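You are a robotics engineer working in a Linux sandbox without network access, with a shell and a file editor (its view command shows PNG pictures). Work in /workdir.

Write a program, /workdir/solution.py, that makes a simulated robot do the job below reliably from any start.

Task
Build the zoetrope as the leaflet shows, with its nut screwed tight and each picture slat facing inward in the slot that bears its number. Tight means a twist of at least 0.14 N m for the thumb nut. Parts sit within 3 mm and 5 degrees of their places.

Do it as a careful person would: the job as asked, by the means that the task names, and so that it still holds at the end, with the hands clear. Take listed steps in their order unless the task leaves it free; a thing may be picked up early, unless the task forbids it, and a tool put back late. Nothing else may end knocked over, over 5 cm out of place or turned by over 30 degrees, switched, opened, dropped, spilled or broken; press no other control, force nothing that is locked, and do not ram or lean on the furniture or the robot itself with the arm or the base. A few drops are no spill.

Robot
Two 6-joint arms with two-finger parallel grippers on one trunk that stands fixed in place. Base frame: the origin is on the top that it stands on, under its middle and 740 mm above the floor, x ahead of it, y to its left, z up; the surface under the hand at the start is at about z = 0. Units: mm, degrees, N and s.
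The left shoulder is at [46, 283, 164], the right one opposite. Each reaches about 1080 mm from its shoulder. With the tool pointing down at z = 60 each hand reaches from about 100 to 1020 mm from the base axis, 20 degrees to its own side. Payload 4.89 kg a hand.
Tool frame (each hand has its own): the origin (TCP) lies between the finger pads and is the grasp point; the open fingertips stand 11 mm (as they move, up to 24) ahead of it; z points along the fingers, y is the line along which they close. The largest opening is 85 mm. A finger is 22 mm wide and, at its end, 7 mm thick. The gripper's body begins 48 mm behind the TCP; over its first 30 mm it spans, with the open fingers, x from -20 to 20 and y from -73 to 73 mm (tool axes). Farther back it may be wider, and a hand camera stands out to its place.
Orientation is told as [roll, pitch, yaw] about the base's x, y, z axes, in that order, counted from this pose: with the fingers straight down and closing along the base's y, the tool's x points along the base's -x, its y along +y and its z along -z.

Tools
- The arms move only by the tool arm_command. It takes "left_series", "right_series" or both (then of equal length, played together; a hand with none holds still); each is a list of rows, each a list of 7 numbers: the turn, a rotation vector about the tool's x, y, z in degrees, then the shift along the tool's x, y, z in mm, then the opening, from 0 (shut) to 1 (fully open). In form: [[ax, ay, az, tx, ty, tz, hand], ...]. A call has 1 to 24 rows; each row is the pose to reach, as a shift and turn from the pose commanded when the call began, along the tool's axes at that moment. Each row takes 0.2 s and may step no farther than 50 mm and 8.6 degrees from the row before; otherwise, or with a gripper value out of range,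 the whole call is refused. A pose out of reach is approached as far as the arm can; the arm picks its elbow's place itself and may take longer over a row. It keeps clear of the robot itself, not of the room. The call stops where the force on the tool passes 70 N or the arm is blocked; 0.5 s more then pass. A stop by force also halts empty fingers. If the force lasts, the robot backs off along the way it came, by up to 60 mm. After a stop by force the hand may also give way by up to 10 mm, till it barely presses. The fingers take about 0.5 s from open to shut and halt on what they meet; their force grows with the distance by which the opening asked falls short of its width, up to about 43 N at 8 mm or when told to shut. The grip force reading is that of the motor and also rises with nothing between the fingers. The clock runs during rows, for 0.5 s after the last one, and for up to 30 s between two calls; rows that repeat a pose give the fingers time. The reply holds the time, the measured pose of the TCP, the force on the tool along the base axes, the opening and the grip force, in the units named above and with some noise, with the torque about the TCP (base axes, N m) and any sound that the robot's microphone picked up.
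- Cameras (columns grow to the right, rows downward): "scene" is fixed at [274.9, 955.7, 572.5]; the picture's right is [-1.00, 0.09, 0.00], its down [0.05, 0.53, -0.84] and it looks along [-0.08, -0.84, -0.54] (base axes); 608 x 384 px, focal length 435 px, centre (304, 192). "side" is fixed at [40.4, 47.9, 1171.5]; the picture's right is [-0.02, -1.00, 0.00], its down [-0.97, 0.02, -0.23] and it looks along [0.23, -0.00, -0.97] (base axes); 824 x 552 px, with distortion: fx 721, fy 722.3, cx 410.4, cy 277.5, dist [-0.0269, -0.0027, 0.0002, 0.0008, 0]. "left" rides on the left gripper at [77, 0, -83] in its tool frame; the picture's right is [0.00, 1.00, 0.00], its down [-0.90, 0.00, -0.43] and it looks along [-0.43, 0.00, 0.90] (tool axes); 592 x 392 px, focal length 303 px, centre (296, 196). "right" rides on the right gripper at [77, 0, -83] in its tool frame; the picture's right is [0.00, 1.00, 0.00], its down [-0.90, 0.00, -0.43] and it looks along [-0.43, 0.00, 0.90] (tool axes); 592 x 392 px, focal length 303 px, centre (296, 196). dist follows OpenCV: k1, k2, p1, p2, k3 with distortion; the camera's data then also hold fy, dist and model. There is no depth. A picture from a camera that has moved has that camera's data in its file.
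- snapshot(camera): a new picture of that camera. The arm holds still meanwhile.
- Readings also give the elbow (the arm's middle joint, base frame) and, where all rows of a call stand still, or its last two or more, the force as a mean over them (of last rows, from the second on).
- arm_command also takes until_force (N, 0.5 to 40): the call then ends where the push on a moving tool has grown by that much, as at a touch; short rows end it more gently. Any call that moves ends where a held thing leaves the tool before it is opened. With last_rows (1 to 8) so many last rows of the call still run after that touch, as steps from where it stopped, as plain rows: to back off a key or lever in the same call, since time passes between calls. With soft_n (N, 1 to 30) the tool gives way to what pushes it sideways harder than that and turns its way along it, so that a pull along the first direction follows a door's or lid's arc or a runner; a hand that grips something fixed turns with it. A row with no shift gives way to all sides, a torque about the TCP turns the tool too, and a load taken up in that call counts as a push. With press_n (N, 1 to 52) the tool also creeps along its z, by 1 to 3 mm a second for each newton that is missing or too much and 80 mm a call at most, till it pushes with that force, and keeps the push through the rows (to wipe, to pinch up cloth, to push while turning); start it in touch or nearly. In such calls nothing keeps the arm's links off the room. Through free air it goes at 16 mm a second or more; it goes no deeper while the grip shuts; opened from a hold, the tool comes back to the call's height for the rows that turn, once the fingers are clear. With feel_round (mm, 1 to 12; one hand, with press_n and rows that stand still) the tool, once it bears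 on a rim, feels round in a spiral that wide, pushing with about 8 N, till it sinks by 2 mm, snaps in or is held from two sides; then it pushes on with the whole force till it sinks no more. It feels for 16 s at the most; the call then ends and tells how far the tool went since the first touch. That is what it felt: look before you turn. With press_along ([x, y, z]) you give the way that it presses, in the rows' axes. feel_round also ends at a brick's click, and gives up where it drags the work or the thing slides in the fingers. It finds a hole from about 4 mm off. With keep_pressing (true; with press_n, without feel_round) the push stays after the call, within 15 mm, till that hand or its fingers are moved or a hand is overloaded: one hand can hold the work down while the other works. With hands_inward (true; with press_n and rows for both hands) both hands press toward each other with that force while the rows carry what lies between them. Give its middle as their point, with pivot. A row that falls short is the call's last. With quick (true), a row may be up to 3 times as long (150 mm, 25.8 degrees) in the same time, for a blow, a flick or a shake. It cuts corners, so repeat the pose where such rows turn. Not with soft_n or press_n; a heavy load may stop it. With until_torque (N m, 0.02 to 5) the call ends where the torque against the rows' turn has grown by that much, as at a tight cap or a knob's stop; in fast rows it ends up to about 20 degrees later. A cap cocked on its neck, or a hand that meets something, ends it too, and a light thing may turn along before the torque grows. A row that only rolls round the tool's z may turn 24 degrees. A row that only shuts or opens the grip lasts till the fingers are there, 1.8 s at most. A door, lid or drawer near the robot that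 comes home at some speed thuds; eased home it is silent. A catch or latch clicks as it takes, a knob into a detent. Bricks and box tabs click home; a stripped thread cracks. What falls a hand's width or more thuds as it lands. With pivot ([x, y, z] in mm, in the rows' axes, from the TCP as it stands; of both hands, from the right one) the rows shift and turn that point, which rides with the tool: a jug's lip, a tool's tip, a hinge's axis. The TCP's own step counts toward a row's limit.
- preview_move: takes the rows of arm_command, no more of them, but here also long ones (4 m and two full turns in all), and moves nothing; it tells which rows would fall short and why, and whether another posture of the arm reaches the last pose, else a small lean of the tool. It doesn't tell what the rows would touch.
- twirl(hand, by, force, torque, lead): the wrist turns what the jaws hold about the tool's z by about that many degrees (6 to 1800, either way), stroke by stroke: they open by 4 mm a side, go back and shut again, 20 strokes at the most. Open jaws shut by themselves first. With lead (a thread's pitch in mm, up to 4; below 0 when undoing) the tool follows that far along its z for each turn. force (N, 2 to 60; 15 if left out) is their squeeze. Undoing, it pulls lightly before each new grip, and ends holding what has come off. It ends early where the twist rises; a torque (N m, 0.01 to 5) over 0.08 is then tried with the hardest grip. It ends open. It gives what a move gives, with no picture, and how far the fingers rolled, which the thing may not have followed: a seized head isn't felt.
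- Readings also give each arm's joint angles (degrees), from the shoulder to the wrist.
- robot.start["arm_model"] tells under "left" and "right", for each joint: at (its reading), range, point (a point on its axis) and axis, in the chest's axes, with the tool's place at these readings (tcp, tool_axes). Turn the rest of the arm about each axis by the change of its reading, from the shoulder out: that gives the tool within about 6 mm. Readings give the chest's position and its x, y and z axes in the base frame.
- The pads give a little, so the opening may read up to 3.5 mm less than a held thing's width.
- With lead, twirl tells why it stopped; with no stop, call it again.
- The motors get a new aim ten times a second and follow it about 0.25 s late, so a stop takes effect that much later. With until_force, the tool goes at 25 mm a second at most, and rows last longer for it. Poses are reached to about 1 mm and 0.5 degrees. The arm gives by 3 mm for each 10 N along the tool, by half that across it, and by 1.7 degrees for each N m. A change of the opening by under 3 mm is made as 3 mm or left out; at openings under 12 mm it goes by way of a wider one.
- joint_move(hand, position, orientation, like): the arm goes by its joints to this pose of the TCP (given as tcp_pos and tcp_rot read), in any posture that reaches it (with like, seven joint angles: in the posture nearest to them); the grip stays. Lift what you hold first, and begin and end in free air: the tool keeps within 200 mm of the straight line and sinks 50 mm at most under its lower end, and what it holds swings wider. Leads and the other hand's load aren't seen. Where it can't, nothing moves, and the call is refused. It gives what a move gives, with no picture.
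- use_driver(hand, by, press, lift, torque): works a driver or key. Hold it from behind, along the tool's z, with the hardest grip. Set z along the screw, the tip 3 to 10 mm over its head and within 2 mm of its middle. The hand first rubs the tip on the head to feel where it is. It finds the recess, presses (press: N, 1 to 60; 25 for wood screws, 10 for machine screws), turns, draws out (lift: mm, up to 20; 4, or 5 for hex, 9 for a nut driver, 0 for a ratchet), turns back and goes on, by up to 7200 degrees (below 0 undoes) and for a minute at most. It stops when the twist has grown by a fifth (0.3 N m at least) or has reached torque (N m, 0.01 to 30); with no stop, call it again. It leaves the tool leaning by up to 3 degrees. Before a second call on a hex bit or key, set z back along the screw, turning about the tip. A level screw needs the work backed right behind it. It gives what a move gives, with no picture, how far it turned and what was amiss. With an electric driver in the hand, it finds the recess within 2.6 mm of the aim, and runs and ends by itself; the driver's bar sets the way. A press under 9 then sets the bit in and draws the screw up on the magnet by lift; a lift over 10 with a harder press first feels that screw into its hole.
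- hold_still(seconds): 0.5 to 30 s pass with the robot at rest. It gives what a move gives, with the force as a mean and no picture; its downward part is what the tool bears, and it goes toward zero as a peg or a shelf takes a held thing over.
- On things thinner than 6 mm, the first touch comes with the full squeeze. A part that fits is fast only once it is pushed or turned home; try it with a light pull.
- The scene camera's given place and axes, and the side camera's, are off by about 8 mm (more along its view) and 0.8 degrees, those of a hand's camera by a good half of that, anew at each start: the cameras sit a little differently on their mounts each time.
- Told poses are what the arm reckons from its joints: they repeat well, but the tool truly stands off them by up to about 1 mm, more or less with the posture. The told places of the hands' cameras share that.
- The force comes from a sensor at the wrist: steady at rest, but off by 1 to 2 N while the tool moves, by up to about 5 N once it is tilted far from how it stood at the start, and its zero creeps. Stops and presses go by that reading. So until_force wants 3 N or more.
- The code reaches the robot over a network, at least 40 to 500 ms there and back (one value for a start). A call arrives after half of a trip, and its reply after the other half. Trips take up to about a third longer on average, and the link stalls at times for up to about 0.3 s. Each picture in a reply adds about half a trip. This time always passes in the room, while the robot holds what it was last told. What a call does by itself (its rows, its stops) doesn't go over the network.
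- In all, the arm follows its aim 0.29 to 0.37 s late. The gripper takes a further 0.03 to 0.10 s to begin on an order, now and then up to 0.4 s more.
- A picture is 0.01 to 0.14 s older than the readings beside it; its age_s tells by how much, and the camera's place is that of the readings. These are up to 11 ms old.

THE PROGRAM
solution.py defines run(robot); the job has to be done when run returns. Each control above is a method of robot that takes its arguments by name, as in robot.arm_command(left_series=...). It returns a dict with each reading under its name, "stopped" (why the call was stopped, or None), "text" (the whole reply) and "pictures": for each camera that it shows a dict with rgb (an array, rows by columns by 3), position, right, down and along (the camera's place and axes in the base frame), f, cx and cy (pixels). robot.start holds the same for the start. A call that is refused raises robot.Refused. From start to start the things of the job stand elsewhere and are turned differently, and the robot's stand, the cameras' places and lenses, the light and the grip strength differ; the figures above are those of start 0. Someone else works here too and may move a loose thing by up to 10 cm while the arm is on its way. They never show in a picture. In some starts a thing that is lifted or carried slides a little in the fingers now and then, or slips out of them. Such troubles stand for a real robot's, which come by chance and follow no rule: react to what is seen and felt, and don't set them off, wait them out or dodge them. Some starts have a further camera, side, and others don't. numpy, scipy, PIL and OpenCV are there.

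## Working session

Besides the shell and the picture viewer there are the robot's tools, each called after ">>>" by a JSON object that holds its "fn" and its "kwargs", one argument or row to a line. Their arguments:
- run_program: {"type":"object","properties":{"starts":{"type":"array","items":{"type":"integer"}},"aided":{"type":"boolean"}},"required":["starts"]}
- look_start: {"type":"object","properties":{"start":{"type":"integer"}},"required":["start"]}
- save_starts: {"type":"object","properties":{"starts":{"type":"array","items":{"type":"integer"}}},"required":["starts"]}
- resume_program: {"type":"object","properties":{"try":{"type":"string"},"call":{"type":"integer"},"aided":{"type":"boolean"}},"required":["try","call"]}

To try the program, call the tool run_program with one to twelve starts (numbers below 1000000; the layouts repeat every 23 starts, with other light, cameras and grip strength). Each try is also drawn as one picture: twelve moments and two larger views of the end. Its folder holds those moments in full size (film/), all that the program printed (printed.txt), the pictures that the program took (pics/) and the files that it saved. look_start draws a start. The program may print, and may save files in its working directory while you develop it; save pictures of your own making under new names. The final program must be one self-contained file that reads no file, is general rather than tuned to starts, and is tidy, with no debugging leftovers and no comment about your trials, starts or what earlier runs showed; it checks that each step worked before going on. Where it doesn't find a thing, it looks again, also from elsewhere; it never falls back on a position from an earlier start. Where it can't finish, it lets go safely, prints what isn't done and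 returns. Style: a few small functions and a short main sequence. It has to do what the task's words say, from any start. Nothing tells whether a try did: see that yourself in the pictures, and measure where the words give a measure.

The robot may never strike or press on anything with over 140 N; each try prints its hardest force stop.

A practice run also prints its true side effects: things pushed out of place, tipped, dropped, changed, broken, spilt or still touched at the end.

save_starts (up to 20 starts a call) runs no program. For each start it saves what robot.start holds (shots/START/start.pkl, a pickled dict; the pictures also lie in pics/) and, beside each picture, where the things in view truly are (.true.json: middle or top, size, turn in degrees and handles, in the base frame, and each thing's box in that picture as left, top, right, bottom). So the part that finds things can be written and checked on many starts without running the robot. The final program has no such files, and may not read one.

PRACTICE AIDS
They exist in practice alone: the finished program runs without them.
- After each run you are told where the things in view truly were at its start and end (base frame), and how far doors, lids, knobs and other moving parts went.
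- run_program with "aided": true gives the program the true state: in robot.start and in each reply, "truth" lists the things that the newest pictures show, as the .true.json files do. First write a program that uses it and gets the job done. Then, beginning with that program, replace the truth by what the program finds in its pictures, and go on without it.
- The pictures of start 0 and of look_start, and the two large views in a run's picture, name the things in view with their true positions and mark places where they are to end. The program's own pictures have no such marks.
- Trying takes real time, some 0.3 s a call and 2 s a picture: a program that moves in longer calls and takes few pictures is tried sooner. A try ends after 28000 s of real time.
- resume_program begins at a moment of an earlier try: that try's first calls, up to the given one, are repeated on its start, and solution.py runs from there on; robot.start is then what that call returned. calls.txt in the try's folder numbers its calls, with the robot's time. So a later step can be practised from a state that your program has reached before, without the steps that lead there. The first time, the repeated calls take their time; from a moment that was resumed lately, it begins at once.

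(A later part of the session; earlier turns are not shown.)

>>> {"fn": "run_program", "kwargs": {
  "starts": [69,70,71,72,73,74,75,76,77,78,79,80],
  "aided": true
}}

```text
start 69: the program ran to its end; ended at 1216 s after 619 calls; force stops 0; side effects: none; picture: runs/026_start69/film.png
truly, at the start (base frame, mm): zoetrope foot middle [294.0, 30.0, 50.0], turned -105.0 degrees; steel collar middle [145.0, 112.0, 7.0], turned -75.0 degrees; slotted drum middle [313.0, 429.0, 13.0], turned -96.0 degrees; picture slat middle [265.0, -96.0, 53.0], turned -90.0 degrees; picture slat middle [170.0, 216.0, 53.0], turned -90.0 degrees; picture slat middle [360.0, 216.0, 53.0], turned -90.0 degrees; picture slat middle [170.0, -96.0, 53.0], turned -90.0 degrees; picture slat middle [265.0, 216.0, 53.0], turned -90.0 degrees; picture slat middle [360.0, -96.0, 53.0], turned -90.0 degrees; picture slat middle [170.0, 280.0, 53.0], turned -90.0 degrees; picture slat middle [265.0, -160.0, 53.0], turned -90.0 degrees; picture slat middle [360.0, -160.0, 53.0], turned -90.0 degrees; picture slat middle [265.0, 280.0, 53.0], turned -90.0 degrees; picture slat middle [170.0, -160.0, 53.0], turned -90.0 degrees; picture slat middle [360.0, 280.0, 53.0], turned -90.0 degrees; red hoop middle [286.0, -341.0, 10.0], turned -62.0 degrees
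truly, at the end (base frame, mm): zoetrope foot middle [294.0, 29.0, 50.0], turned -106.0 degrees; steel collar middle [294.0, 29.0, 57.0], turned -75.0 degrees; slotted drum middle [294.0, 29.0, 77.0], turned -105.0 degrees; picture slat middle [377.0, 7.0, 118.0], turned -105.0 degrees; picture slat middle [355.0, -32.0, 118.0], turned -136.0 degrees; picture slat middle [316.0, -54.0, 118.0], turned -166.0 degrees; picture slat middle [271.0, -54.0, 118.0], turned 164.0 degrees; picture slat middle [233.0, -31.0, 118.0], turned 135.0 degrees; picture slat middle [211.0, 8.0, 118.0], turned 105.0 degrees; picture slat middle [212.0, 52.0, 118.0], turned 75.0 degrees; picture slat middle [234.0, 91.0, 118.0], turned 45.0 degrees; picture slat middle [273.0, 113.0, 118.0], turned 14.0 degrees; picture slat middle [318.0, 112.0, 118.0], turned -16.0 degrees; picture slat middle [355.0, 90.0, 118.0], turned -45.0 degrees; picture slat middle [378.0, 51.0, 118.0], turned -75.0 degrees; red hoop middle [295.0, 29.0, 159.0], turned -63.0 degrees

start 70: the program ran to its end; ended at 963 s after 563 calls; force stops 0; side effects: none; picture: runs/026_start70/film.png
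truly, at the start (base frame, mm): zoetrope foot middle [293.0, 63.0, 50.0], turned -102.0 degrees; steel collar middle [106.0, 98.0, 7.0], turned -120.0 degrees; slotted drum middle [257.0, 464.0, 13.0], turned -120.0 degrees; picture slat middle [265.0, -96.0, 53.0], turned -90.0 degrees; picture slat middle [170.0, 216.0, 53.0], turned -90.0 degrees; picture slat middle [360.0, 216.0, 53.0], turned -90.0 degrees; picture slat middle [170.0, -96.0, 53.0], turned -90.0 degrees; picture slat middle [265.0, 216.0, 53.0], turned -90.0 degrees; picture slat middle [360.0, -96.0, 53.0], turned -90.0 degrees; picture slat middle [170.0, 280.0, 53.0], turned -90.0 degrees; picture slat middle [265.0, -160.0, 53.0], turned -90.0 degrees; picture slat middle [360.0, -160.0, 53.0], turned -90.0 degrees; picture slat middle [265.0, 280.0, 53.0], turned -90.0 degrees; picture slat middle [170.0, -160.0, 53.0], turned -90.0 degrees; picture slat middle [360.0, 280.0, 53.0], turned -90.0 degrees; red hoop middle [266.0, -344.0, 10.0], turned -92.0 degrees
truly, at the end (base frame, mm): zoetrope foot middle [292.0, 62.0, 50.0], turned -101.0 degrees; steel collar middle [292.0, 62.0, 57.0], turned -120.0 degrees; slotted drum middle [292.0, 63.0, 77.0], turned -121.0 degrees; picture slat middle [366.0, 18.0, 118.0], turned -121.0 degrees; picture slat middle [333.0, -13.0, 118.0], turned -151.0 degrees; picture slat middle [290.0, -24.0, 118.0], turned 179.0 degrees; picture slat middle [248.0, -11.0, 118.0], turned 149.0 degrees; picture slat middle [216.0, 21.0, 118.0], turned 119.0 degrees; picture slat middle [206.0, 64.0, 118.0], turned 89.0 degrees; picture slat middle [218.0, 107.0, 118.0], turned 59.0 degrees; picture slat middle [250.0, 137.0, 118.0], turned 29.0 degrees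; picture slat middle [293.0, 148.0, 118.0], turned -1.0 degrees; picture slat middle [336.0, 135.0, 118.0], turned -31.0 degrees; picture slat middle [367.0, 104.0, 118.0], turned -61.0 degrees; picture slat middle [378.0, 61.0, 118.0], turned -91.0 degrees; red hoop middle [291.0, 62.0, 159.0], turned -93.0 degrees

start 71: the program ran to its end; ended at 1214 s after 709 calls; force stops 0; side effects: none; picture: runs/026_start71/film.png
truly, at the start (base frame, mm): zoetrope foot middle [358.0, 109.0, 50.0], turned -90.0 degrees; steel collar middle [205.0, 120.0, 7.0], turned -103.0 degrees; slotted drum middle [274.0, 488.0, 13.0], turned -104.0 degrees; picture slat middle [315.0, -46.0, 53.0], turned -90.0 degrees; picture slat middle [220.0, 266.0, 53.0], turned -90.0 degrees; picture slat middle [410.0, 266.0, 53.0], turned -90.0 degrees; picture slat middle [220.0, -46.0, 53.0], turned -90.0 degrees; picture slat middle [315.0, 266.0, 53.0], turned -90.0 degrees; picture slat middle [410.0, -46.0, 53.0], turned -90.0 degrees; picture slat middle [220.0, 330.0, 53.0], turned -90.0 degrees; picture slat middle [315.0, -110.0, 53.0], turned -90.0 degrees; picture slat middle [410.0, -110.0, 53.0], turned -90.0 degrees; picture slat middle [315.0, 330.0, 53.0], turned -90.0 degrees; picture slat middle [220.0, -110.0, 53.0], turned -90.0 degrees; picture slat middle [410.0, 330.0, 53.0], turned -90.0 degrees; red hoop middle [232.0, -278.0, 10.0], turned -88.0 degrees
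truly, at the end (base frame, mm): zoetrope foot middle [358.0, 108.0, 50.0], turned -90.0 degrees; steel collar middle [358.0, 108.0, 57.0], turned -103.0 degrees; slotted drum middle [358.0, 108.0, 77.0], turned -106.0 degrees; picture slat middle [440.0, 84.0, 118.0], turned -106.0 degrees; picture slat middle [417.0, 46.0, 118.0], turned -136.0 degrees; picture slat middle [379.0, 25.0, 118.0], turned -166.0 degrees; picture slat middle [333.0, 26.0, 118.0], turned 164.0 degrees; picture slat middle [295.0, 49.0, 118.0], turned 134.0 degrees; picture slat middle [274.0, 88.0, 118.0], turned 104.0 degrees; picture slat middle [276.0, 132.0, 118.0], turned 74.0 degrees; picture slat middle [298.0, 171.0, 118.0], turned 43.0 degrees; picture slat middle [338.0, 192.0, 118.0], turned 14.0 degrees; picture slat middle [382.0, 191.0, 118.0], turned -16.0 degrees; picture slat middle [420.0, 168.0, 118.0], turned -46.0 degrees; picture slat middle [442.0, 128.0, 118.0], turned -76.0 degrees; red hoop middle [358.0, 109.0, 159.0], turned -88.0 degrees
the fingers missed the nut

start 72: the program ran to its end; ended at 1333 s after 775 calls; force stops 0; side effects: none; picture: runs/026_start72/film.png
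truly, at the start (base frame, mm): zoetrope foot middle [322.0, 113.0, 50.0], turned -85.0 degrees; steel collar middle [191.0, 178.0, 7.0], turned -70.0 degrees; slotted drum middle [275.0, 469.0, 13.0], turned -88.0 degrees; picture slat middle [315.0, -46.0, 53.0], turned -90.0 degrees; picture slat middle [220.0, 266.0, 53.0], turned -90.0 degrees; picture slat middle [410.0, 266.0, 53.0], turned -90.0 degrees; picture slat middle [220.0, -46.0, 53.0], turned -90.0 degrees; picture slat middle [315.0, 266.0, 53.0], turned -90.0 degrees; picture slat middle [410.0, -46.0, 53.0], turned -90.0 degrees; picture slat middle [220.0, 330.0, 53.0], turned -90.0 degrees; picture slat middle [315.0, -110.0, 53.0], turned -90.0 degrees; picture slat middle [410.0, -110.0, 53.0], turned -90.0 degrees; picture slat middle [315.0, 330.0, 53.0], turned -90.0 degrees; picture slat middle [220.0, -110.0, 53.0], turned -90.0 degrees; picture slat middle [410.0, 330.0, 53.0], turned -90.0 degrees; red hoop middle [203.0, -257.0, 10.0], turned -89.0 degrees
truly, at the end (base frame, mm): zoetrope foot middle [322.0, 112.0, 50.0], turned -85.0 degrees; steel collar middle [322.0, 112.0, 57.0], turned -76.0 degrees; slotted drum middle [321.0, 112.0, 77.0], turned -91.0 degrees; picture slat middle [407.0, 110.0, 118.0], turned -91.0 degrees; picture slat middle [395.0, 67.0, 118.0], turned -121.0 degrees; picture slat middle [363.0, 37.0, 118.0], turned -151.0 degrees; picture slat middle [319.0, 26.0, 118.0], turned 179.0 degrees; picture slat middle [277.0, 38.0, 118.0], turned 149.0 degrees; picture slat middle [246.0, 71.0, 118.0], turned 119.0 degrees; picture slat middle [235.0, 114.0, 118.0], turned 89.0 degrees; picture slat middle [248.0, 157.0, 118.0], turned 59.0 degrees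; picture slat middle [281.0, 188.0, 118.0], turned 29.0 degrees; picture slat middle [323.0, 199.0, 118.0], turned -1.0 degrees; picture slat middle [366.0, 186.0, 118.0], turned -31.0 degrees; picture slat middle [397.0, 153.0, 118.0], turned -61.0 degrees; red hoop middle [321.0, 112.0, 159.0], turned -89.0 degrees
the fingers missed the collar

start 73: the program ran to its end; ended at 1725 s after 1079 calls; force stops 0; side effects: none; picture: runs/026_start73/film.png
truly, at the start (base frame, mm): zoetrope foot middle [342.0, 132.0, 50.0], turned -81.0 degrees; steel collar middle [164.0, 91.0, 7.0], turned -91.0 degrees; slotted drum middle [258.0, 490.0, 13.0], turned -96.0 degrees; picture slat middle [315.0, -46.0, 53.0], turned -90.0 degrees; picture slat middle [220.0, 266.0, 53.0], turned -90.0 degrees; picture slat middle [410.0, 266.0, 53.0], turned -90.0 degrees; picture slat middle [220.0, -46.0, 53.0], turned -90.0 degrees; picture slat middle [315.0, 266.0, 53.0], turned -90.0 degrees; picture slat middle [410.0, -46.0, 53.0], turned -90.0 degrees; picture slat middle [220.0, 330.0, 53.0], turned -90.0 degrees; picture slat middle [315.0, -110.0, 53.0], turned -90.0 degrees; picture slat middle [410.0, -110.0, 53.0], turned -90.0 degrees; picture slat middle [315.0, 330.0, 53.0], turned -90.0 degrees; picture slat middle [220.0, -110.0, 53.0], turned -90.0 degrees; picture slat middle [410.0, 330.0, 53.0], turned -90.0 degrees; red hoop middle [353.0, -303.0, 10.0], turned -102.0 degrees
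truly, at the end (base frame, mm): zoetrope foot middle [342.0, 131.0, 50.0], turned -81.0 degrees; steel collar middle [342.0, 132.0, 57.0], turned -91.0 degrees; slotted drum middle [342.0, 131.0, 77.0], turned -106.0 degrees; picture slat middle [424.0, 108.0, 118.0], turned -106.0 degrees; picture slat middle [402.0, 70.0, 118.0], turned -136.0 degrees; picture slat middle [363.0, 48.0, 118.0], turned -166.0 degrees; picture slat middle [319.0, 48.0, 118.0], turned 165.0 degrees; picture slat middle [280.0, 71.0, 118.0], turned 134.0 degrees; picture slat middle [258.0, 110.0, 118.0], turned 104.0 degrees; picture slat middle [259.0, 154.0, 118.0], turned 74.0 degrees; picture slat middle [281.0, 193.0, 118.0], turned 44.0 degrees; picture slat middle [320.0, 214.0, 118.0], turned 14.0 degrees; picture slat middle [365.0, 214.0, 118.0], turned -16.0 degrees; picture slat middle [403.0, 191.0, 118.0], turned -46.0 degrees; picture slat middle [425.0, 153.0, 118.0], turned -75.0 degrees; red hoop middle [342.0, 131.0, 159.0], turned -117.0 degrees
slat 4 doesn't show in its slot
the hoop doesn't go over the slats
the hoop doesn't go over the slats

start 74: the program ran to its end; ended at 1150 s after 693 calls; force stops 0; side effects: none; picture: runs/026_start74/film.png
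truly, at the start (base frame, mm): zoetrope foot middle [331.0, 78.0, 50.0], turned -99.0 degrees; steel collar middle [140.0, 112.0, 7.0], turned -86.0 degrees; slotted drum middle [421.0, 515.0, 13.0], turned -94.0 degrees; picture slat middle [315.0, -46.0, 53.0], turned -90.0 degrees; picture slat middle [220.0, 266.0, 53.0], turned -90.0 degrees; picture slat middle [410.0, 266.0, 53.0], turned -90.0 degrees; picture slat middle [220.0, -46.0, 53.0], turned -90.0 degrees; picture slat middle [315.0, 266.0, 53.0], turned -90.0 degrees; picture slat middle [410.0, -46.0, 53.0], turned -90.0 degrees; picture slat middle [220.0, 330.0, 53.0], turned -90.0 degrees; picture slat middle [315.0, -110.0, 53.0], turned -90.0 degrees; picture slat middle [410.0, -110.0, 53.0], turned -90.0 degrees; picture slat middle [315.0, 330.0, 53.0], turned -90.0 degrees; picture slat middle [220.0, -110.0, 53.0], turned -90.0 degrees; picture slat middle [410.0, 330.0, 53.0], turned -90.0 degrees; red hoop middle [237.0, -264.0, 10.0], turned -101.0 degrees
truly, at the end (base frame, mm): zoetrope foot middle [331.0, 76.0, 50.0], turned -98.0 degrees; steel collar middle [332.0, 76.0, 57.0], turned -84.0 degrees; slotted drum middle [331.0, 76.0, 77.0], turned -89.0 degrees; picture slat middle [418.0, 77.0, 118.0], turned -89.0 degrees; picture slat middle [406.0, 34.0, 118.0], turned -118.0 degrees; picture slat middle [375.0, 2.0, 118.0], turned -150.0 degrees; picture slat middle [332.0, -10.0, 118.0], turned -180.0 degrees; picture slat middle [289.0, 1.0, 118.0], turned 151.0 degrees; picture slat middle [257.0, 32.0, 118.0], turned 121.0 degrees; picture slat middle [245.0, 75.0, 118.0], turned 91.0 degrees; picture slat middle [256.0, 118.0, 118.0], turned 61.0 degrees; picture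 slat middle [287.0, 150.0, 118.0], turned 31.0 degrees; picture slat middle [330.0, 162.0, 118.0], turned 1.0 degrees; picture slat middle [373.0, 151.0, 118.0], turned -29.0 degrees; picture slat middle [405.0, 120.0, 118.0], turned -58.0 degrees; red hoop middle [332.0, 76.0, 159.0], turned -102.0 degrees

start 75: the program ran to its end; ended at 1088 s after 652 calls; force stops 0; side effects: none; picture: runs/026_start75/film.png
truly, at the start (base frame, mm): zoetrope foot middle [296.0, 66.0, 50.0], turned -72.0 degrees; steel collar middle [128.0, 89.0, 7.0], turned -79.0 degrees; slotted drum middle [276.0, 429.0, 13.0], turned -94.0 degrees; picture slat middle [265.0, -96.0, 53.0], turned -90.0 degrees; picture slat middle [170.0, 216.0, 53.0], turned -90.0 degrees; picture slat middle [360.0, 216.0, 53.0], turned -90.0 degrees; picture slat middle [170.0, -96.0, 53.0], turned -90.0 degrees; picture slat middle [265.0, 216.0, 53.0], turned -90.0 degrees; picture slat middle [360.0, -96.0, 53.0], turned -90.0 degrees; picture slat middle [170.0, 280.0, 53.0], turned -90.0 degrees; picture slat middle [265.0, -160.0, 53.0], turned -90.0 degrees; picture slat middle [360.0, -160.0, 53.0], turned -90.0 degrees; picture slat middle [265.0, 280.0, 53.0], turned -90.0 degrees; picture slat middle [170.0, -160.0, 53.0], turned -90.0 degrees; picture slat middle [360.0, 280.0, 53.0], turned -90.0 degrees; red hoop middle [317.0, -342.0, 10.0], turned -125.0 degrees
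truly, at the end (base frame, mm): zoetrope foot middle [296.0, 65.0, 50.0], turned -72.0 degrees; steel collar middle [296.0, 65.0, 57.0], turned -78.0 degrees; slotted drum middle [296.0, 66.0, 77.0], turned -90.0 degrees; picture slat middle [382.0, 65.0, 118.0], turned -91.0 degrees; picture slat middle [370.0, 22.0, 118.0], turned -120.0 degrees; picture slat middle [339.0, -8.0, 118.0], turned -150.0 degrees; picture slat middle [296.0, -20.0, 118.0], turned -180.0 degrees; picture slat middle [253.0, -9.0, 118.0], turned 150.0 degrees; picture slat middle [221.0, 23.0, 118.0], turned 120.0 degrees; picture slat middle [210.0, 66.0, 118.0], turned 90.0 degrees; picture slat middle [221.0, 108.0, 118.0], turned 60.0 degrees; picture slat middle [253.0, 140.0, 118.0], turned 30.0 degrees; picture slat middle [295.0, 152.0, 118.0], turned 0.0 degrees; picture slat middle [339.0, 140.0, 118.0], turned -29.0 degrees; picture slat middle [371.0, 109.0, 118.0], turned -60.0 degrees; red hoop middle [295.0, 67.0, 159.0], turned -127.0 degrees
the drum slipped out of the fingers

start 76: the program ran to its end; ended at 1145 s after 750 calls; force stops 0; side effects: none; picture: runs/026_start76/film.png
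truly, at the start (base frame, mm): zoetrope foot middle [337.0, 130.0, 50.0], turned -104.0 degrees; steel collar middle [165.0, 145.0, 7.0], turned -56.0 degrees; slotted drum middle [260.0, 462.0, 13.0], turned -90.0 degrees; picture slat middle [315.0, -46.0, 53.0], turned -90.0 degrees; picture slat middle [220.0, 266.0, 53.0], turned -90.0 degrees; picture slat middle [410.0, 266.0, 53.0], turned -90.0 degrees; picture slat middle [220.0, -46.0, 53.0], turned -90.0 degrees; picture slat middle [315.0, 266.0, 53.0], turned -90.0 degrees; picture slat middle [410.0, -46.0, 53.0], turned -90.0 degrees; picture slat middle [220.0, 330.0, 53.0], turned -90.0 degrees; picture slat middle [315.0, -110.0, 53.0], turned -90.0 degrees; picture slat middle [410.0, -110.0, 53.0], turned -90.0 degrees; picture slat middle [315.0, 330.0, 53.0], turned -90.0 degrees; picture slat middle [220.0, -110.0, 53.0], turned -90.0 degrees; picture slat middle [410.0, 330.0, 53.0], turned -90.0 degrees; red hoop middle [373.0, -289.0, 10.0], turned -125.0 degrees
truly, at the end (base frame, mm): zoetrope foot middle [336.0, 130.0, 50.0], turned -104.0 degrees; steel collar middle [336.0, 129.0, 57.0], turned -58.0 degrees; slotted drum middle [337.0, 130.0, 77.0], turned -89.0 degrees; picture slat middle [423.0, 132.0, 118.0], turned -89.0 degrees; picture slat middle [411.0, 89.0, 118.0], turned -119.0 degrees; picture slat middle [381.0, 57.0, 118.0], turned -149.0 degrees; picture slat middle [339.0, 44.0, 118.0], turned -179.0 degrees; picture slat middle [295.0, 55.0, 118.0], turned 151.0 degrees; picture slat middle [263.0, 86.0, 118.0], turned 121.0 degrees; picture slat middle [250.0, 128.0, 118.0], turned 91.0 degrees; picture slat middle [262.0, 171.0, 118.0], turned 61.0 degrees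; picture slat middle [292.0, 203.0, 118.0], turned 31.0 degrees; picture slat middle [335.0, 216.0, 118.0], turned 1.0 degrees; picture slat middle [378.0, 206.0, 118.0], turned -28.0 degrees; picture slat middle [410.0, 175.0, 118.0], turned -59.0 degrees; red hoop middle [336.0, 130.0, 159.0], turned -124.0 degrees
the drum slipped out of the fingers
the fingers met something on their way to the hoop

start 77: the program ran to its end; ended at 1694 s after 890 calls; force stops 0; side effects: none; picture: runs/026_start77/film.png
truly, at the start (base frame, mm): zoetrope foot middle [354.0, 140.0, 50.0], turned -103.0 degrees; steel collar middle [183.0, 82.0, 7.0], turned -92.0 degrees; slotted drum middle [275.0, 514.0, 13.0], turned -106.0 degrees; picture slat middle [315.0, -46.0, 53.0], turned -90.0 degrees; picture slat middle [220.0, 266.0, 53.0], turned -90.0 degrees; picture slat middle [410.0, 266.0, 53.0], turned -90.0 degrees; picture slat middle [220.0, -46.0, 53.0], turned -90.0 degrees; picture slat middle [315.0, 266.0, 53.0], turned -90.0 degrees; picture slat middle [410.0, -46.0, 53.0], turned -90.0 degrees; picture slat middle [220.0, 330.0, 53.0], turned -90.0 degrees; picture slat middle [315.0, -110.0, 53.0], turned -90.0 degrees; picture slat middle [410.0, -110.0, 53.0], turned -90.0 degrees; picture slat middle [315.0, 330.0, 53.0], turned -90.0 degrees; picture slat middle [220.0, -110.0, 53.0], turned -90.0 degrees; picture slat middle [410.0, 330.0, 53.0], turned -90.0 degrees; red hoop middle [318.0, -291.0, 10.0], turned -101.0 degrees
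truly, at the end (base frame, mm): zoetrope foot middle [354.0, 139.0, 50.0], turned -103.0 degrees; steel collar middle [354.0, 139.0, 57.0], turned -91.0 degrees; slotted drum middle [353.0, 139.0, 77.0], turned -106.0 degrees; picture slat middle [437.0, 116.0, 118.0], turned -106.0 degrees; picture slat middle [413.0, 78.0, 118.0], turned -136.0 degrees; picture slat middle [375.0, 56.0, 118.0], turned -166.0 degrees; picture slat middle [330.0, 57.0, 118.0], turned 164.0 degrees; picture slat middle [292.0, 80.0, 118.0], turned 134.0 degrees; picture slat middle [270.0, 119.0, 118.0], turned 104.0 degrees; picture slat middle [271.0, 163.0, 118.0], turned 74.0 degrees; picture slat middle [295.0, 201.0, 118.0], turned 44.0 degrees; picture slat middle [332.0, 223.0, 118.0], turned 14.0 degrees; picture slat middle [377.0, 222.0, 118.0], turned -16.0 degrees; picture slat middle [415.0, 200.0, 118.0], turned -46.0 degrees; picture slat middle [437.0, 160.0, 118.0], turned -76.0 degrees; red hoop middle [353.0, 139.0, 159.0], turned -100.0 degrees
slat 4 doesn't show in its slot
the fingers met something on their way to the slat
slat 4 doesn't show in its slot
slat 1 doesn't show in its slot

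start 78: the program ran to its end; ended at 1319 s after 665 calls; force stops 0; side effects: none; picture: runs/026_start78/film.png
truly, at the start (base frame, mm): zoetrope foot middle [306.0, 37.0, 50.0], turned -110.0 degrees; steel collar middle [132.0, 89.0, 7.0], turned -62.0 degrees; slotted drum middle [287.0, 459.0, 13.0], turned -110.0 degrees; picture slat middle [265.0, -96.0, 53.0], turned -90.0 degrees; picture slat middle [170.0, 216.0, 53.0], turned -90.0 degrees; picture slat middle [360.0, 216.0, 53.0], turned -90.0 degrees; picture slat middle [170.0, -96.0, 53.0], turned -90.0 degrees; picture slat middle [265.0, 216.0, 53.0], turned -90.0 degrees; picture slat middle [360.0, -96.0, 53.0], turned -90.0 degrees; picture slat middle [170.0, 280.0, 53.0], turned -90.0 degrees; picture slat middle [265.0, -160.0, 53.0], turned -90.0 degrees; picture slat middle [360.0, -160.0, 53.0], turned -90.0 degrees; picture slat middle [265.0, 280.0, 53.0], turned -90.0 degrees; picture slat middle [170.0, -160.0, 53.0], turned -90.0 degrees; picture slat middle [360.0, 280.0, 53.0], turned -90.0 degrees; red hoop middle [276.0, -360.0, 10.0], turned -113.0 degrees
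truly, at the end (base frame, mm): zoetrope foot middle [305.0, 36.0, 50.0], turned -110.0 degrees; steel collar middle [306.0, 36.0, 57.0], turned -62.0 degrees; slotted drum middle [306.0, 36.0, 77.0], turned -106.0 degrees; picture slat middle [388.0, 11.0, 118.0], turned -106.0 degrees; picture slat middle [365.0, -27.0, 118.0], turned -136.0 degrees; picture slat middle [326.0, -48.0, 118.0], turned -166.0 degrees; picture slat middle [282.0, -47.0, 118.0], turned 164.0 degrees; picture slat middle [243.0, -24.0, 118.0], turned 134.0 degrees; picture slat middle [222.0, 15.0, 118.0], turned 104.0 degrees; picture slat middle [223.0, 60.0, 118.0], turned 74.0 degrees; picture slat middle [246.0, 98.0, 118.0], turned 44.0 degrees; picture slat middle [285.0, 119.0, 118.0], turned 14.0 degrees; picture slat middle [330.0, 119.0, 118.0], turned -17.0 degrees; picture slat middle [368.0, 95.0, 118.0], turned -46.0 degrees; picture slat middle [389.0, 56.0, 118.0], turned -76.0 degrees; red hoop middle [306.0, 35.0, 159.0], turned -98.0 degrees

start 79: the program ran to its end; ended at 1401 s after 929 calls; force stops 0; side effects: none; picture: runs/026_start79/film.png
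truly, at the start (base frame, mm): zoetrope foot middle [338.0, 120.0, 50.0], turned -103.0 degrees; steel collar middle [185.0, 156.0, 7.0], turned -115.0 degrees; slotted drum middle [242.0, 505.0, 13.0], turned -98.0 degrees; picture slat middle [315.0, -46.0, 53.0], turned -90.0 degrees; picture slat middle [220.0, 266.0, 53.0], turned -90.0 degrees; picture slat middle [410.0, 266.0, 53.0], turned -90.0 degrees; picture slat middle [220.0, -46.0, 53.0], turned -90.0 degrees; picture slat middle [315.0, 266.0, 53.0], turned -90.0 degrees; picture slat middle [410.0, -46.0, 53.0], turned -90.0 degrees; picture slat middle [220.0, 330.0, 53.0], turned -90.0 degrees; picture slat middle [315.0, -110.0, 53.0], turned -90.0 degrees; picture slat middle [410.0, -110.0, 53.0], turned -90.0 degrees; picture slat middle [315.0, 330.0, 53.0], turned -90.0 degrees; picture slat middle [220.0, -110.0, 53.0], turned -90.0 degrees; picture slat middle [410.0, 330.0, 53.0], turned -90.0 degrees; red hoop middle [348.0, -289.0, 10.0], turned -94.0 degrees
truly, at the end (base frame, mm): zoetrope foot middle [338.0, 119.0, 50.0], turned -103.0 degrees; slotted drum middle [338.0, 119.0, 77.0], turned -89.0 degrees; picture slat middle [424.0, 121.0, 118.0], turned -89.0 degrees; picture slat middle [412.0, 78.0, 118.0], turned -119.0 degrees; picture slat middle [382.0, 46.0, 118.0], turned -149.0 degrees; picture slat middle [340.0, 33.0, 118.0], turned -179.0 degrees; picture slat middle [296.0, 44.0, 118.0], turned 151.0 degrees; picture slat middle [264.0, 75.0, 118.0], turned 121.0 degrees; picture slat middle [251.0, 117.0, 118.0], turned 91.0 degrees; picture slat middle [262.0, 160.0, 118.0], turned 61.0 degrees; picture slat middle [292.0, 193.0, 118.0], turned 31.0 degrees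; picture slat middle [336.0, 205.0, 118.0], turned 1.0 degrees; picture slat middle [379.0, 194.0, 118.0], turned -29.0 degrees; picture slat middle [411.0, 164.0, 118.0], turned -59.0 degrees; red hoop middle [337.0, 119.0, 159.0], turned -110.0 degrees; thumb nut middle [338.0, 119.0, 100.0], turned 28.0 degrees
the fingers met something on their way to the slat

start 80: the program ran to its end; ended at 1076 s after 679 calls; force stops 0; side effects: none; picture: runs/026_start80/film.png
truly, at the start (base frame, mm): zoetrope foot middle [362.0, 127.0, 50.0], turned -114.0 degrees; steel collar middle [166.0, 101.0, 7.0], turned -119.0 degrees; slotted drum middle [363.0, 516.0, 13.0], turned -78.0 degrees; picture slat middle [315.0, -46.0, 53.0], turned -90.0 degrees; picture slat middle [220.0, 266.0, 53.0], turned -90.0 degrees; picture slat middle [410.0, 266.0, 53.0], turned -90.0 degrees; picture slat middle [220.0, -46.0, 53.0], turned -90.0 degrees; picture slat middle [315.0, 266.0, 53.0], turned -90.0 degrees; picture slat middle [410.0, -46.0, 53.0], turned -90.0 degrees; picture slat middle [220.0, 330.0, 53.0], turned -90.0 degrees; picture slat middle [315.0, -110.0, 53.0], turned -90.0 degrees; picture slat middle [410.0, -110.0, 53.0], turned -90.0 degrees; picture slat middle [315.0, 330.0, 53.0], turned -90.0 degrees; picture slat middle [220.0, -110.0, 53.0], turned -90.0 degrees; picture slat middle [410.0, 330.0, 53.0], turned -90.0 degrees; red hoop middle [234.0, -305.0, 10.0], turned -98.0 degrees
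truly, at the end (base frame, mm): zoetrope foot middle [362.0, 127.0, 50.0], turned -114.0 degrees; steel collar middle [362.0, 126.0, 57.0], turned -120.0 degrees; slotted drum middle [362.0, 126.0, 77.0], turned -75.0 degrees; picture slat middle [445.0, 149.0, 118.0], turned -75.0 degrees; picture slat middle [445.0, 104.0, 118.0], turned -105.0 degrees; picture slat middle [422.0, 66.0, 118.0], turned -135.0 degrees; picture slat middle [384.0, 44.0, 118.0], turned -165.0 degrees; picture slat middle [340.0, 44.0, 118.0], turned 165.0 degrees; picture slat middle [301.0, 65.0, 118.0], turned 135.0 degrees; picture slat middle [279.0, 104.0, 118.0], turned 105.0 degrees; picture slat middle [278.0, 148.0, 118.0], turned 75.0 degrees; picture slat middle [301.0, 187.0, 118.0], turned 45.0 degrees; picture slat middle [339.0, 210.0, 118.0], turned 15.0 degrees; picture slat middle [384.0, 209.0, 118.0], turned -15.0 degrees; picture slat middle [423.0, 187.0, 118.0], turned -44.0 degrees; red hoop middle [361.0, 126.0, 159.0], turned -98.0 degrees
slat 3 doesn't show in its slot
```

```bash
cd /workdir; for s in 73 77; do echo == $s; sed -n '/STEP the hoop/,$p' runs/026_start$s/log.txt | grep -E "STEP|leans|hoop seen|TROUBLE|slat [0-9]+ 0\.[0-7]|chose reach| hoop <" | cut -c1-130; done; for r in runs/026*; do echo -n "${r#runs/026_} rounds $(grep -c ' leans' $r/log.txt) pinches $(grep -c ' pinch' $r/log.txt) squeezes $(grep -c 'chose reach' $r/log.txt) last: "; grep ' leans' $r/log.txt | tail -1 | cut -d' ' -f4-; done
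```

```text
== 73
736 #384 STEP the hoop
750 #392 slat 3 0.75
750 #392 slat 4 0.50
750 #394 TROUBLE slat 4 doesn't show in its slot None [0 0]
758 #400 leans [-3.69 4.26 4.48 4.33 -0.59 -3.87 4.07 -4.24 -0.07 -4.31 -4.25 4.03]
871 #476 leans [0.59 4.25 -1.26 4.24 -0.15 0.39 -0.07 1.37 -0.31 4.13 -3.95 -0.50]
917 #510 leans [0.19 -1.63 -1.27 4.32 0.06 0.41 0.19 -3.97 -0.28 -4.23 3.94 -0.37]
965 #544 leans [0.59 -3.75 -1.23 -3.75 0.04 0.30 0.07 1.70 -0.25 -2.00 4.20 -0.01]
1002 #571 slat 10 0.77
1002 #571 leans [0.42 -1.24 -1.20 -3.72 0.13 0.30 -0.02 1.51 -0.53 -2.07 3.92 -0.27]
1028 #591 leans [0.57 -1.34 -1.33 -3.86 -0.13 0.17 -0.03 1.66 -0.30 -2.15 -3.95 -0.12]
1048 #610 grip hoop <[0.43 -88.5 25.8 -165.0 0.00 180.0]> seen <[-0.75 -88.0 29.9 -165.0 -1.26 -178.8]> 0.67
1054 #613 grip hoop <[-0.75 -88.0 29.9 -165.0 -1.26 -178.8]> seen <[0.27 -88.7 28.6 -165.1 -6.22 178.8]> 0.62
1054 #613 hoop <[340.5 129.5 154.3 -0.17 5.05 -2.88]> <[341.8 130.5 149.0 0.00 0.00 0.00]>
1054 #615 TROUBLE the hoop doesn't go over the slats None [0 0]
1069 #623 leans [-3.94 -3.89 -3.86 -3.82 4.52 4.35 4.02 0.18 -0.22 -2.52 -4.30 -0.46]
1169 #692 leans [-3.83 0.37 0.07 4.38 4.51 4.29 4.13 0.02 -0.33 1.62 3.88 -0.29]
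1238 #740 slat 2 0.63
1238 #740 slat 3 0.62
1238 #740 leans [0.91 0.46 0.57 -3.82 4.30 -4.07 3.74 -0.39 -0.52 1.54 -4.07 -0.02]
1295 #781 leans [0.61 0.42 0.47 1.66 -3.97 -3.97 -0.29 -0.11 -0.32 1.56 1.29 -0.12]
1321 #801 leans [0.31 0.29 0.48 1.62 1.49 -3.81 -0.15 0.02 -0.38 1.52 1.02 -0.41]
1329 #805 grip hoop <[0.27 -88.7 28.6 -165.1 -6.22 178.8]> seen <[-0.42 -88.5 30.8 -165.1 -5.80 -180.0]> 0.65
1333 #808 grip hoop <[-0.42 -88.5 30.8 -165.1 -5.80 -180.0]> seen <[-0.29 -88.3 30.8 -165.1 -6.42 179.3]> 0.57
1333 #808 hoop <[342.0 130.8 161.2 -14.9 0.63 -0.72]> <[342.4 130.6 149.0 -15.0 0.00 0.00]>
1333 #810 TROUBLE the hoop doesn't go over the slats None [0 0]
1348 #818 slat 3 0.72
1348 #818 leans [0.63 0.61 -3.65 -3.82 -3.98 -4.02 -0.39 -2.31 2.28 -0.63 4.01 -0.12]
1416 #866 leans [0.16 0.32 1.95 -3.77 1.88 4.42 0.01 4.19 2.77 0.03 3.85 -0.35]
1476 #907 leans [0.25 0.22 1.75 -3.95 1.55 -3.89 -0.06 -1.23 0.38 -0.08 -4.08 -0.33]
1513 #934 leans [0.42 0.36 4.35 4.28 -3.94 -1.94 -0.17 4.06 -0.30 -0.03 -4.09 -0.18]
1570 #975 leans [0.51 0.40 4.36 0.56 1.70 -2.00 -0.22 -4.13 -0.33 -0.07 -4.10 -0.17]
1607 #1002 leans [0.42 0.28 0.04 -0.03 1.66 -2.00 -0.21 -1.80 -0.30 -0.13 -0.17 -0.23]
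1615 #1006 grip hoop <[-0.29 -88.3 30.8 -165.1 -6.42 179.3]> seen <[-0.41 -88.4 30.8 -165.1 -5.82 180.0]> 0.60
1621 #1009 grip hoop <[-0.41 -88.4 30.8 -165.1 -5.82 180.0]> seen <[0.95 -88.9 29.1 -165.1 -6.28 -179.7]> 0.60
1621 #1009 hoop <[340.1 130.5 151.0 -15.1 0.39 0.32]> <[342.0 130.7 149.0 -15.0 0.00 0.00]>
1630 #1017 hoop seen <[339.8 130.0 148.2 0.00 0.00 0.00]> <[342.0 130.7 149.0 0.00 0.00 0.00]> 0.76
1630 #1017 STEP standing the slats upright
1642 #1024 slat 11 0.75
1642 #1024 leans [-1.02 -1.04 0.15 -0.02 2.20 -1.96 -0.08 -2.21 -0.00 -1.48 -1.70 -1.91]
1642 #1024 hoop seen <[338.9 130.8 148.3 0.00 0.00 0.00]> <[341.3 131.8 149.0 0.00 0.00 0.00]> 0.67
1642 #1025 chose reach slat 6 left [263.4 111.6 169.4 -75.5 0.00 -20.0] cost 21.2 room 6.02
1662 #1037 chose reach slat 8 left [284.9 189.2 169.4 44.5 0.00 20.0] cost 20.4 room 6.79
1681 #1049 chose reach slat 11 left [398.8 188.1 169.4 -45.5 0.00 20.0] cost 19.5 room 5.89
1699 #1061 chose reach slat 12 left [419.3 151.9 169.4 -75.5 0.00 20.0] cost 23.3 room 5.30
1722 #1078 slat 10 0.72
1722 #1078 slat 11 0.75
1722 #1078 leans [-1.06 0.29 0.10 0.05 0.33 0.32 -0.13 0.06 -0.54 -0.12 -1.36 -0.62]
1722 #1078 hoop seen <[340.9 131.1 148.1 0.00 0.00 0.00]> <[341.1 131.8 149.0 0.00 0.00 0.00]> 0.73
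== 77
852 #393 STEP the hoop
869 #401 leans [4.59 4.31 0.17 4.32 -0.10 -0.12 -0.58 -0.24 4.08 4.14 0.42 4.16]
953 #449 leans [4.42 4.35 0.27 4.42 0.03 0.02 0.09 -0.18 -0.22 -0.40 0.27 4.02]
1013 #483 slat 3 0.75
1013 #483 slat 4 0.55
1013 #485 TROUBLE slat 4 doesn't show in its slot None [0 0]
1023 #491 slat 2 0.79
1023 #491 leans [4.25 -3.64 0.17 -3.71 0.25 0.17 0.26 -0.06 -0.18 -0.48 0.06 -1.65]
1073 #518 leans [4.20 -0.04 0.19 -3.79 0.03 0.06 0.11 -0.20 -0.22 -0.49 0.07 -1.70]
1109 #538 leans [4.41 0.49 0.36 1.84 0.21 0.13 0.12 -0.46 -0.42 -0.49 0.03 3.97]
1119 #544 TROUBLE the fingers met something on their way to the slat None [0 0]
1131 #551 leans [-3.67 -0.06 0.89 1.08 4.70 2.19 -3.74 1.73 1.95 -0.52 -4.27 -4.06]
1202 #592 slat 3 0.78
1202 #592 leans [-3.56 0.02 0.14 0.21 -3.97 2.03 2.05 1.92 2.38 -0.08 -3.72 -3.82]
1272 #633 leans [0.39 0.13 0.25 0.48 -3.72 2.25 2.18 1.88 -3.93 -0.28 -3.95 4.12]
1330 #667 slat 2 0.65
1330 #667 slat 3 0.62
1330 #667 slat 4 0.68
1330 #667 leans [0.51 -0.13 0.14 0.27 -3.91 4.25 2.04 1.63 -4.23 -0.57 1.46 3.91]
1388 #701 slat 6 0.75
1388 #701 leans [0.69 0.01 0.16 0.35 -3.87 -3.84 2.11 1.82 -3.94 -0.22 1.82 -1.26]
1434 #728 slat 2 0.79
1434 #728 slat 3 0.68
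1434 #728 slat 4 0.60
1434 #730 TROUBLE slat 4 doesn't show in its slot None [0 0]
1444 #736 slat 6 0.70
1444 #736 leans [0.65 0.06 0.19 0.34 4.28 -3.72 2.61 2.21 -3.75 -0.06 -3.75 4.22]
1526 #784 slat 1 0.57
1526 #786 TROUBLE slat 1 doesn't show in its slot None [0 0]
1536 #792 leans [0.34 0.08 0.33 0.52 -3.67 0.65 0.95 2.16 0.15 -0.43 4.41 3.84]
1579 #819 leans [0.59 0.02 0.24 0.45 0.28 0.53 0.18 1.98 0.11 -0.43 -4.14 -1.07]
1600 #832 leans [0.55 -0.07 0.13 0.39 0.60 0.40 0.09 1.94 0.09 -0.45 -4.12 0.36]
1625 #851 grip hoop <[0.61 -88.5 25.9 -165.0 0.00 180.0]> seen <[-0.80 -89.2 25.3 -165.0 0.94 179.0]> 0.57
1632 #854 grip hoop <[-0.80 -89.2 25.3 -165.0 0.94 179.0]> seen <[-0.44 -89.2 23.9 -165.0 0.89 178.1]> 0.52
1632 #854 hoop <[353.0 139.1 150.5 -0.21 0.02 -1.24]> <[353.6 139.0 149.0 0.00 0.00 0.00]>
1644 #863 hoop seen <[353.2 139.3 148.8 0.00 0.00 0.00]> <[353.6 139.0 149.0 0.00 0.00 0.00]> 0.82
1644 #863 STEP standing the slats upright
1660 #871 leans [0.65 0.09 0.26 0.40 0.28 0.42 0.12 -1.48 0.15 -0.33 -3.95 0.21]
1660 #871 hoop seen <[352.9 139.1 148.5 0.00 0.00 0.00]> <[352.9 139.6 149.0 0.00 0.00 0.00]> 0.81
1660 #872 chose reach slat 11 left [410.7 195.6 169.4 -45.9 0.00 20.0] cost 20.7 room 5.55
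1690 #889 leans [0.83 -0.04 0.26 0.54 0.47 0.38 0.05 -1.28 0.14 -0.39 -0.27 -0.28]
1690 #889 hoop seen <[352.7 139.4 148.4 0.00 0.00 0.00]> <[353.0 139.7 149.0 0.00 0.00 0.00]> 0.85
start69 rounds 7 pinches 17 squeezes 3 last: [0.11 0.49 0.18 0.54 0.09 0.03 -0.56 0.03 0.01 0.04 -0.07 0.69]
start70 rounds 6 pinches 12 squeezes 2 last: [0.06 -0.32 -0.03 -0.26 -0.00 0.08 0.41 -0.31 0.09 -0.68 -0.29 -0.38]
start71 rounds 9 pinches 22 squeezes 5 last: [-0.12 0.04 0.29 0.31 0.54 0.33 -0.14 0.29 -0.28 -0.18 -0.24 -0.43]
start72 rounds 9 pinches 29 squeezes 7 last: [0.10 0.31 0.01 0.34 0.35 0.27 0.42 -0.17 -0.02 0.64 0.20 0.10]
start73 rounds 19 pinches 67 squeezes 4 last: [-1.06 0.29 0.10 0.05 0.33 0.32 -0.13 0.06 -0.54 -0.12 -1.36 -0.62]
start74 rounds 9 pinches 22 squeezes 5 last: [0.49 0.26 0.86 0.04 0.12 0.33 0.66 0.39 0.40 -0.11 -0.25 -0.05]
start75 rounds 7 pinches 14 squeezes 4 last: [0.28 0.16 -0.40 -0.01 -0.03 0.19 -0.15 -0.13 -0.17 0.21 0.33 0.18]
start76 rounds 12 pinches 26 squeezes 3 last: [0.55 -0.98 0.01 0.02 -0.19 -0.47 0.10 -0.37 -0.05 0.08 0.24 -0.28]
start77 rounds 16 pinches 46 squeezes 1 last: [0.83 -0.04 0.26 0.54 0.47 0.38 0.05 -1.28 0.14 -0.39 -0.27 -0.28]
start78 rounds 8 pinches 26 squeezes 2 last: [0.18 0.38 0.12 0.34 0.12 0.36 0.04 0.03 -0.02 0.31 -0.21 -0.15]
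start79 rounds 16 pinches 56 squeezes 1 last: [0.36 -0.61 0.10 0.49 0.36 0.04 0.32 0.01 0.31 -0.41 -0.38 0.14]
start80 rounds 12 pinches 22 squeezes 2 last: [0.29 0.49 -1.16 0.02 -0.22 0.24 -0.14 0.89 -0.24 0.22 0.04 0.14]
```

```bash
cd /workdir; export OMP_NUM_THREADS=1; cat > /tmp/b.py <<'E'
import re,glob,numpy as np
R=[]
for f in sorted(glob.glob('runs/026*/log.txt')):
    pend=[];prev=None;ch=None
    for l in open(f):
        w=l.split()
        if 'TROUBLE' in l: pend=[]
        if ' chose take the slat' in l: ch=(w[6],float(w[11]))
        if w[2]=='pinch': pend.append((int(w[3]),float(w[4]),float(w[5]),float(w[6]),ch))
        if w[2]=='leans':
            L=[float(x) for x in re.findall(r'-?[\d.]+',l.split('leans')[1])]
            for n,aim,gap,err,c in pend: R.append((int(f[14:16]),n,aim,gap,err,prev[n-1],L[n-1],c[0]=='left',c[1]))
            pend=[];prev=L
R=np.array(R);print(len(R))
def show(name,key,bins):
    print(name)
    for a,b in zip(bins,bins[1:]):
        m=(key>=a)&(key<b);L=R[m,6]
        if m.any(): print(f' {a:5.1f}..{b:5.1f} n={m.sum():3d} in {np.mean(L<-2.5):.2f} -mid {np.mean((L>=-2.5)&(L<-1)):.2f} up {np.mean(abs(L)<=1):.2f} +mid {np.mean((L>1)&(L<2.9)):.2f} out {np.mean(L>=2.9):.2f}')
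x=R[:,2]+R[:,4]
show('offset',x,[-9,-2,-1.5,-1,-.5,0,.5,1,1.5,2,9])
for s in (-1,1):
    m=np.sign(R[:,5])==s;show(f'offset, from {s}',np.where(m,x,99),[-9,-1.5,-1,-.5,0,.5,1,1.5,9])
show('gap',R[:,3],[0,3.8,4,4.2,4.5,5,9]);show('start',R[:,0],list(range(69,82)));show('left',R[:,7],[0,1,2]);show('number',R[:,1],list(range(1,14)))
E
python3 /tmp/b.py; grep -B6 -A1 "met something" runs/026_start7[679]/log.txt | cut -c11-170
```

```text
343
offset
  -9.0.. -2.0 n=  5 in 0.60 -mid 0.20 up 0.00 +mid 0.00 out 0.20
  -2.0.. -1.5 n= 30 in 0.43 -mid 0.13 up 0.10 +mid 0.03 out 0.30
  -1.5.. -1.0 n= 42 in 0.43 -mid 0.10 up 0.10 +mid 0.02 out 0.36
  -1.0.. -0.5 n= 66 in 0.26 -mid 0.08 up 0.23 +mid 0.06 out 0.38
  -0.5..  0.0 n= 75 in 0.21 -mid 0.12 up 0.25 +mid 0.03 out 0.39
   0.0..  0.5 n= 52 in 0.33 -mid 0.04 up 0.37 +mid 0.13 out 0.13
   0.5..  1.0 n= 38 in 0.34 -mid 0.08 up 0.21 +mid 0.13 out 0.24
   1.0..  1.5 n= 31 in 0.35 -mid 0.00 up 0.16 +mid 0.26 out 0.23
   1.5..  2.0 n=  3 in 0.33 -mid 0.00 up 0.00 +mid 0.67 out 0.00
   2.0..  9.0 n=  1 in 0.00 -mid 0.00 up 0.00 +mid 0.00 out 1.00
offset, from -1
  -9.0.. -1.5 n=  7 in 0.43 -mid 0.14 up 0.14 +mid 0.14 out 0.14
  -1.5.. -1.0 n=  6 in 0.67 -mid 0.17 up 0.17 +mid 0.00 out 0.00
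  -1.0.. -0.5 n= 11 in 0.73 -mid 0.00 up 0.18 +mid 0.09 out 0.00
  -0.5..  0.0 n= 21 in 0.33 -mid 0.10 up 0.29 +mid 0.10 out 0.19
   0.0..  0.5 n= 36 in 0.39 -mid 0.00 up 0.33 +mid 0.19 out 0.08
   0.5..  1.0 n= 33 in 0.39 -mid 0.09 up 0.21 +mid 0.12 out 0.18
   1.0..  1.5 n= 28 in 0.36 -mid 0.00 up 0.14 +mid 0.29 out 0.21
   1.5..  9.0 n=  4 in 0.25 -mid 0.00 up 0.00 +mid 0.50 out 0.25
offset, from 1
  -9.0.. -1.5 n= 28 in 0.46 -mid 0.14 up 0.07 +mid 0.00 out 0.32
  -1.5.. -1.0 n= 36 in 0.39 -mid 0.08 up 0.08 +mid 0.03 out 0.42
  -1.0.. -0.5 n= 55 in 0.16 -mid 0.09 up 0.24 +mid 0.05 out 0.45
  -0.5..  0.0 n= 54 in 0.17 -mid 0.13 up 0.24 +mid 0.00 out 0.46
   0.0..  0.5 n= 16 in 0.19 -mid 0.12 up 0.44 +mid 0.00 out 0.25
   0.5..  1.0 n=  5 in 0.00 -mid 0.00 up 0.20 +mid 0.20 out 0.60
   1.0..  1.5 n=  3 in 0.33 -mid 0.00 up 0.33 +mid 0.00 out 0.33
gap
   3.8..  4.0 n= 42 in 0.17 -mid 0.10 up 0.36 +mid 0.10 out 0.29
   4.0..  4.2 n=130 in 0.26 -mid 0.11 up 0.19 +mid 0.11 out 0.33
   4.2..  4.5 n= 34 in 0.44 -mid 0.03 up 0.15 +mid 0.15 out 0.24
   4.5..  5.0 n= 57 in 0.51 -mid 0.09 up 0.11 +mid 0.00 out 0.30
   5.0..  9.0 n= 80 in 0.30 -mid 0.05 up 0.28 +mid 0.09 out 0.29
start
  69.0.. 70.0 n= 17 in 0.18 -mid 0.18 up 0.29 +mid 0.12 out 0.24
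  70.0.. 71.0 n= 12 in 0.17 -mid 0.00 up 0.42 +mid 0.08 out 0.33
  71.0.. 72.0 n= 22 in 0.27 -mid 0.09 up 0.27 +mid 0.05 out 0.32
  72.0.. 73.0 n= 29 in 0.45 -mid 0.00 up 0.21 +mid 0.14 out 0.21
  73.0.. 74.0 n= 67 in 0.30 -mid 0.10 up 0.18 +mid 0.13 out 0.28
  74.0.. 75.0 n= 22 in 0.27 -mid 0.09 up 0.18 +mid 0.14 out 0.32
  75.0.. 76.0 n= 14 in 0.07 -mid 0.21 up 0.21 +mid 0.14 out 0.36
  76.0.. 77.0 n= 26 in 0.42 -mid 0.04 up 0.12 +mid 0.08 out 0.35
  77.0.. 78.0 n= 33 in 0.45 -mid 0.06 up 0.15 +mid 0.09 out 0.24
  78.0.. 79.0 n= 26 in 0.35 -mid 0.12 up 0.23 +mid 0.00 out 0.31
  79.0.. 80.0 n= 55 in 0.35 -mid 0.07 up 0.24 +mid 0.02 out 0.33
  80.0.. 81.0 n= 20 in 0.20 -mid 0.05 up 0.25 +mid 0.10 out 0.40
left
   0.0..  1.0 n= 43 in 0.28 -mid 0.14 up 0.26 +mid 0.05 out 0.28
   1.0..  2.0 n=300 in 0.32 -mid 0.07 up 0.21 +mid 0.09 out 0.30
number
   1.0..  2.0 n= 31 in 0.32 -mid 0.03 up 0.32 +mid 0.03 out 0.29
   2.0..  3.0 n= 31 in 0.23 -mid 0.13 up 0.29 +mid 0.00 out 0.35
   3.0..  4.0 n= 28 in 0.32 -mid 0.11 up 0.18 +mid 0.11 out 0.29
   4.0..  5.0 n= 36 in 0.42 -mid 0.03 up 0.11 +mid 0.11 out 0.33
   5.0..  6.0 n= 22 in 0.27 -mid 0.05 up 0.36 +mid 0.18 out 0.14
   6.0..  7.0 n= 34 in 0.47 -mid 0.03 up 0.24 +mid 0.12 out 0.15
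   7.0..  8.0 n= 22 in 0.23 -mid 0.00 up 0.32 +mid 0.09 out 0.36
   8.0..  9.0 n= 22 in 0.23 -mid 0.18 up 0.09 +mid 0.14 out 0.36
   9.0.. 10.0 n= 20 in 0.25 -mid 0.00 up 0.25 +mid 0.10 out 0.40
  10.0.. 11.0 n= 26 in 0.35 -mid 0.08 up 0.23 +mid 0.12 out 0.23
  11.0.. 12.0 n= 38 in 0.34 -mid 0.11 up 0.13 +mid 0.08 out 0.34
  12.0.. 13.0 n= 33 in 0.27 -mid 0.21 up 0.12 +mid 0.03 out 0.36
tart76/log.txt-973 #611 slat 12 1.00
tart76/log.txt-973 #611 leans [-3.77 0.08 0.03 0.09 -0.09 -0.07 -3.91 -0.22 -0.36 1.39 -1.74 -0.32]
tart76/log.txt-976 #613 chose take the hoop right [347.1 -209.7 25.5 15.0 0.00 0.00] cost 0.02 room 34.4
tart76/log.txt-976 #614 chose get a view right [347.1 -209.7 115.5 15.0 0.00 0.00] cost 0 room 74.0
tart76/log.txt-979 #616 measure hoop right <[372.5 -289.7 0.00 0.00 0.00 0.00]> support 0.75 moved 6.02
tart76/log.txt-982 #619 feel right [0.93 -0.23 16.9 0.10 0.00 0.10] [0.70 0.00 1.20] stopped in row 3 (right hand): the force on the tool changed by as much as 
tart76/log.txt:982 #621 TROUBLE the fingers met something on their way to the hoop None [0 0]
tart76/log.txt-985 #622 feel right [-0.80 -0.10 -0.20 0.00 0.00 0.10] [0.30 0.00 -0.60] None

tart77/log.txt-1109 #538 slat 10 0.81
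tart77/log.txt-1109 #538 slat 11 0.82
tart77/log.txt-1109 #538 slat 12 1.00
tart77/log.txt-1109 #538 leans [4.41 0.49 0.36 1.84 0.21 0.13 0.12 -0.46 -0.42 -0.49 0.03 3.97]
tart77/log.txt-1109 #539 chose take the slat left [436.6 116.0 157.0 -105.9 0.00 0.00] cost 5.58 room 12.0
tart77/log.txt-1119 #542 feel left [0.29 -0.35 4.90 -0.22 0.00 -0.10] [-0.90 0.00 -0.90] stopped in row 4 (left hand): the force on the tool changed by as much 
tart77/log.txt:1119 #544 TROUBLE the fingers met something on their way to the slat None [0 0]
tart77/log.txt-1123 #545 feel left [-0.40 0.30 0.10 0.00 0.00 0.00] [-0.20 0.30 -1.00] None

tart79/log.txt-1037 #657 leans [0.65 0.37 4.34 4.14 0.12 0.01 0.07 -0.24 -0.16 0.32 0.09 4.22]
tart79/log.txt-1037 #658 chose take the slat left [381.5 44.8 157.0 31.4 0.00 0.00] cost 4.49 room 12.0
tart79/log.txt-1042 #661 feel left [-0.15 -0.14 0.00 0.31 -0.10 0.00] [-1.20 -0.10 0.10] None
tart79/log.txt-1044 #662 pinch 3 1.50 4.30 0.04
tart79/log.txt-1046 #665 chose take the slat left [338.8 32.3 157.0 1.39 0.00 0.00] cost 2.78 room 12.0
tart79/log.txt-1051 #668 feel left [0.59 -0.36 5.00 -0.29 0.20 -0.10] [-0.70 -0.10 -1.10] stopped in row 4 (left hand): the force on the tool changed by as much
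tart79/log.txt:1051 #670 TROUBLE the fingers met something on their way to the slat None [0 0]
tart79/log.txt-1054 #671 feel left [-1.00 1.00 1.00 0.00 0.00 0.00] [-0.60 -0.40 -0.90] None
```

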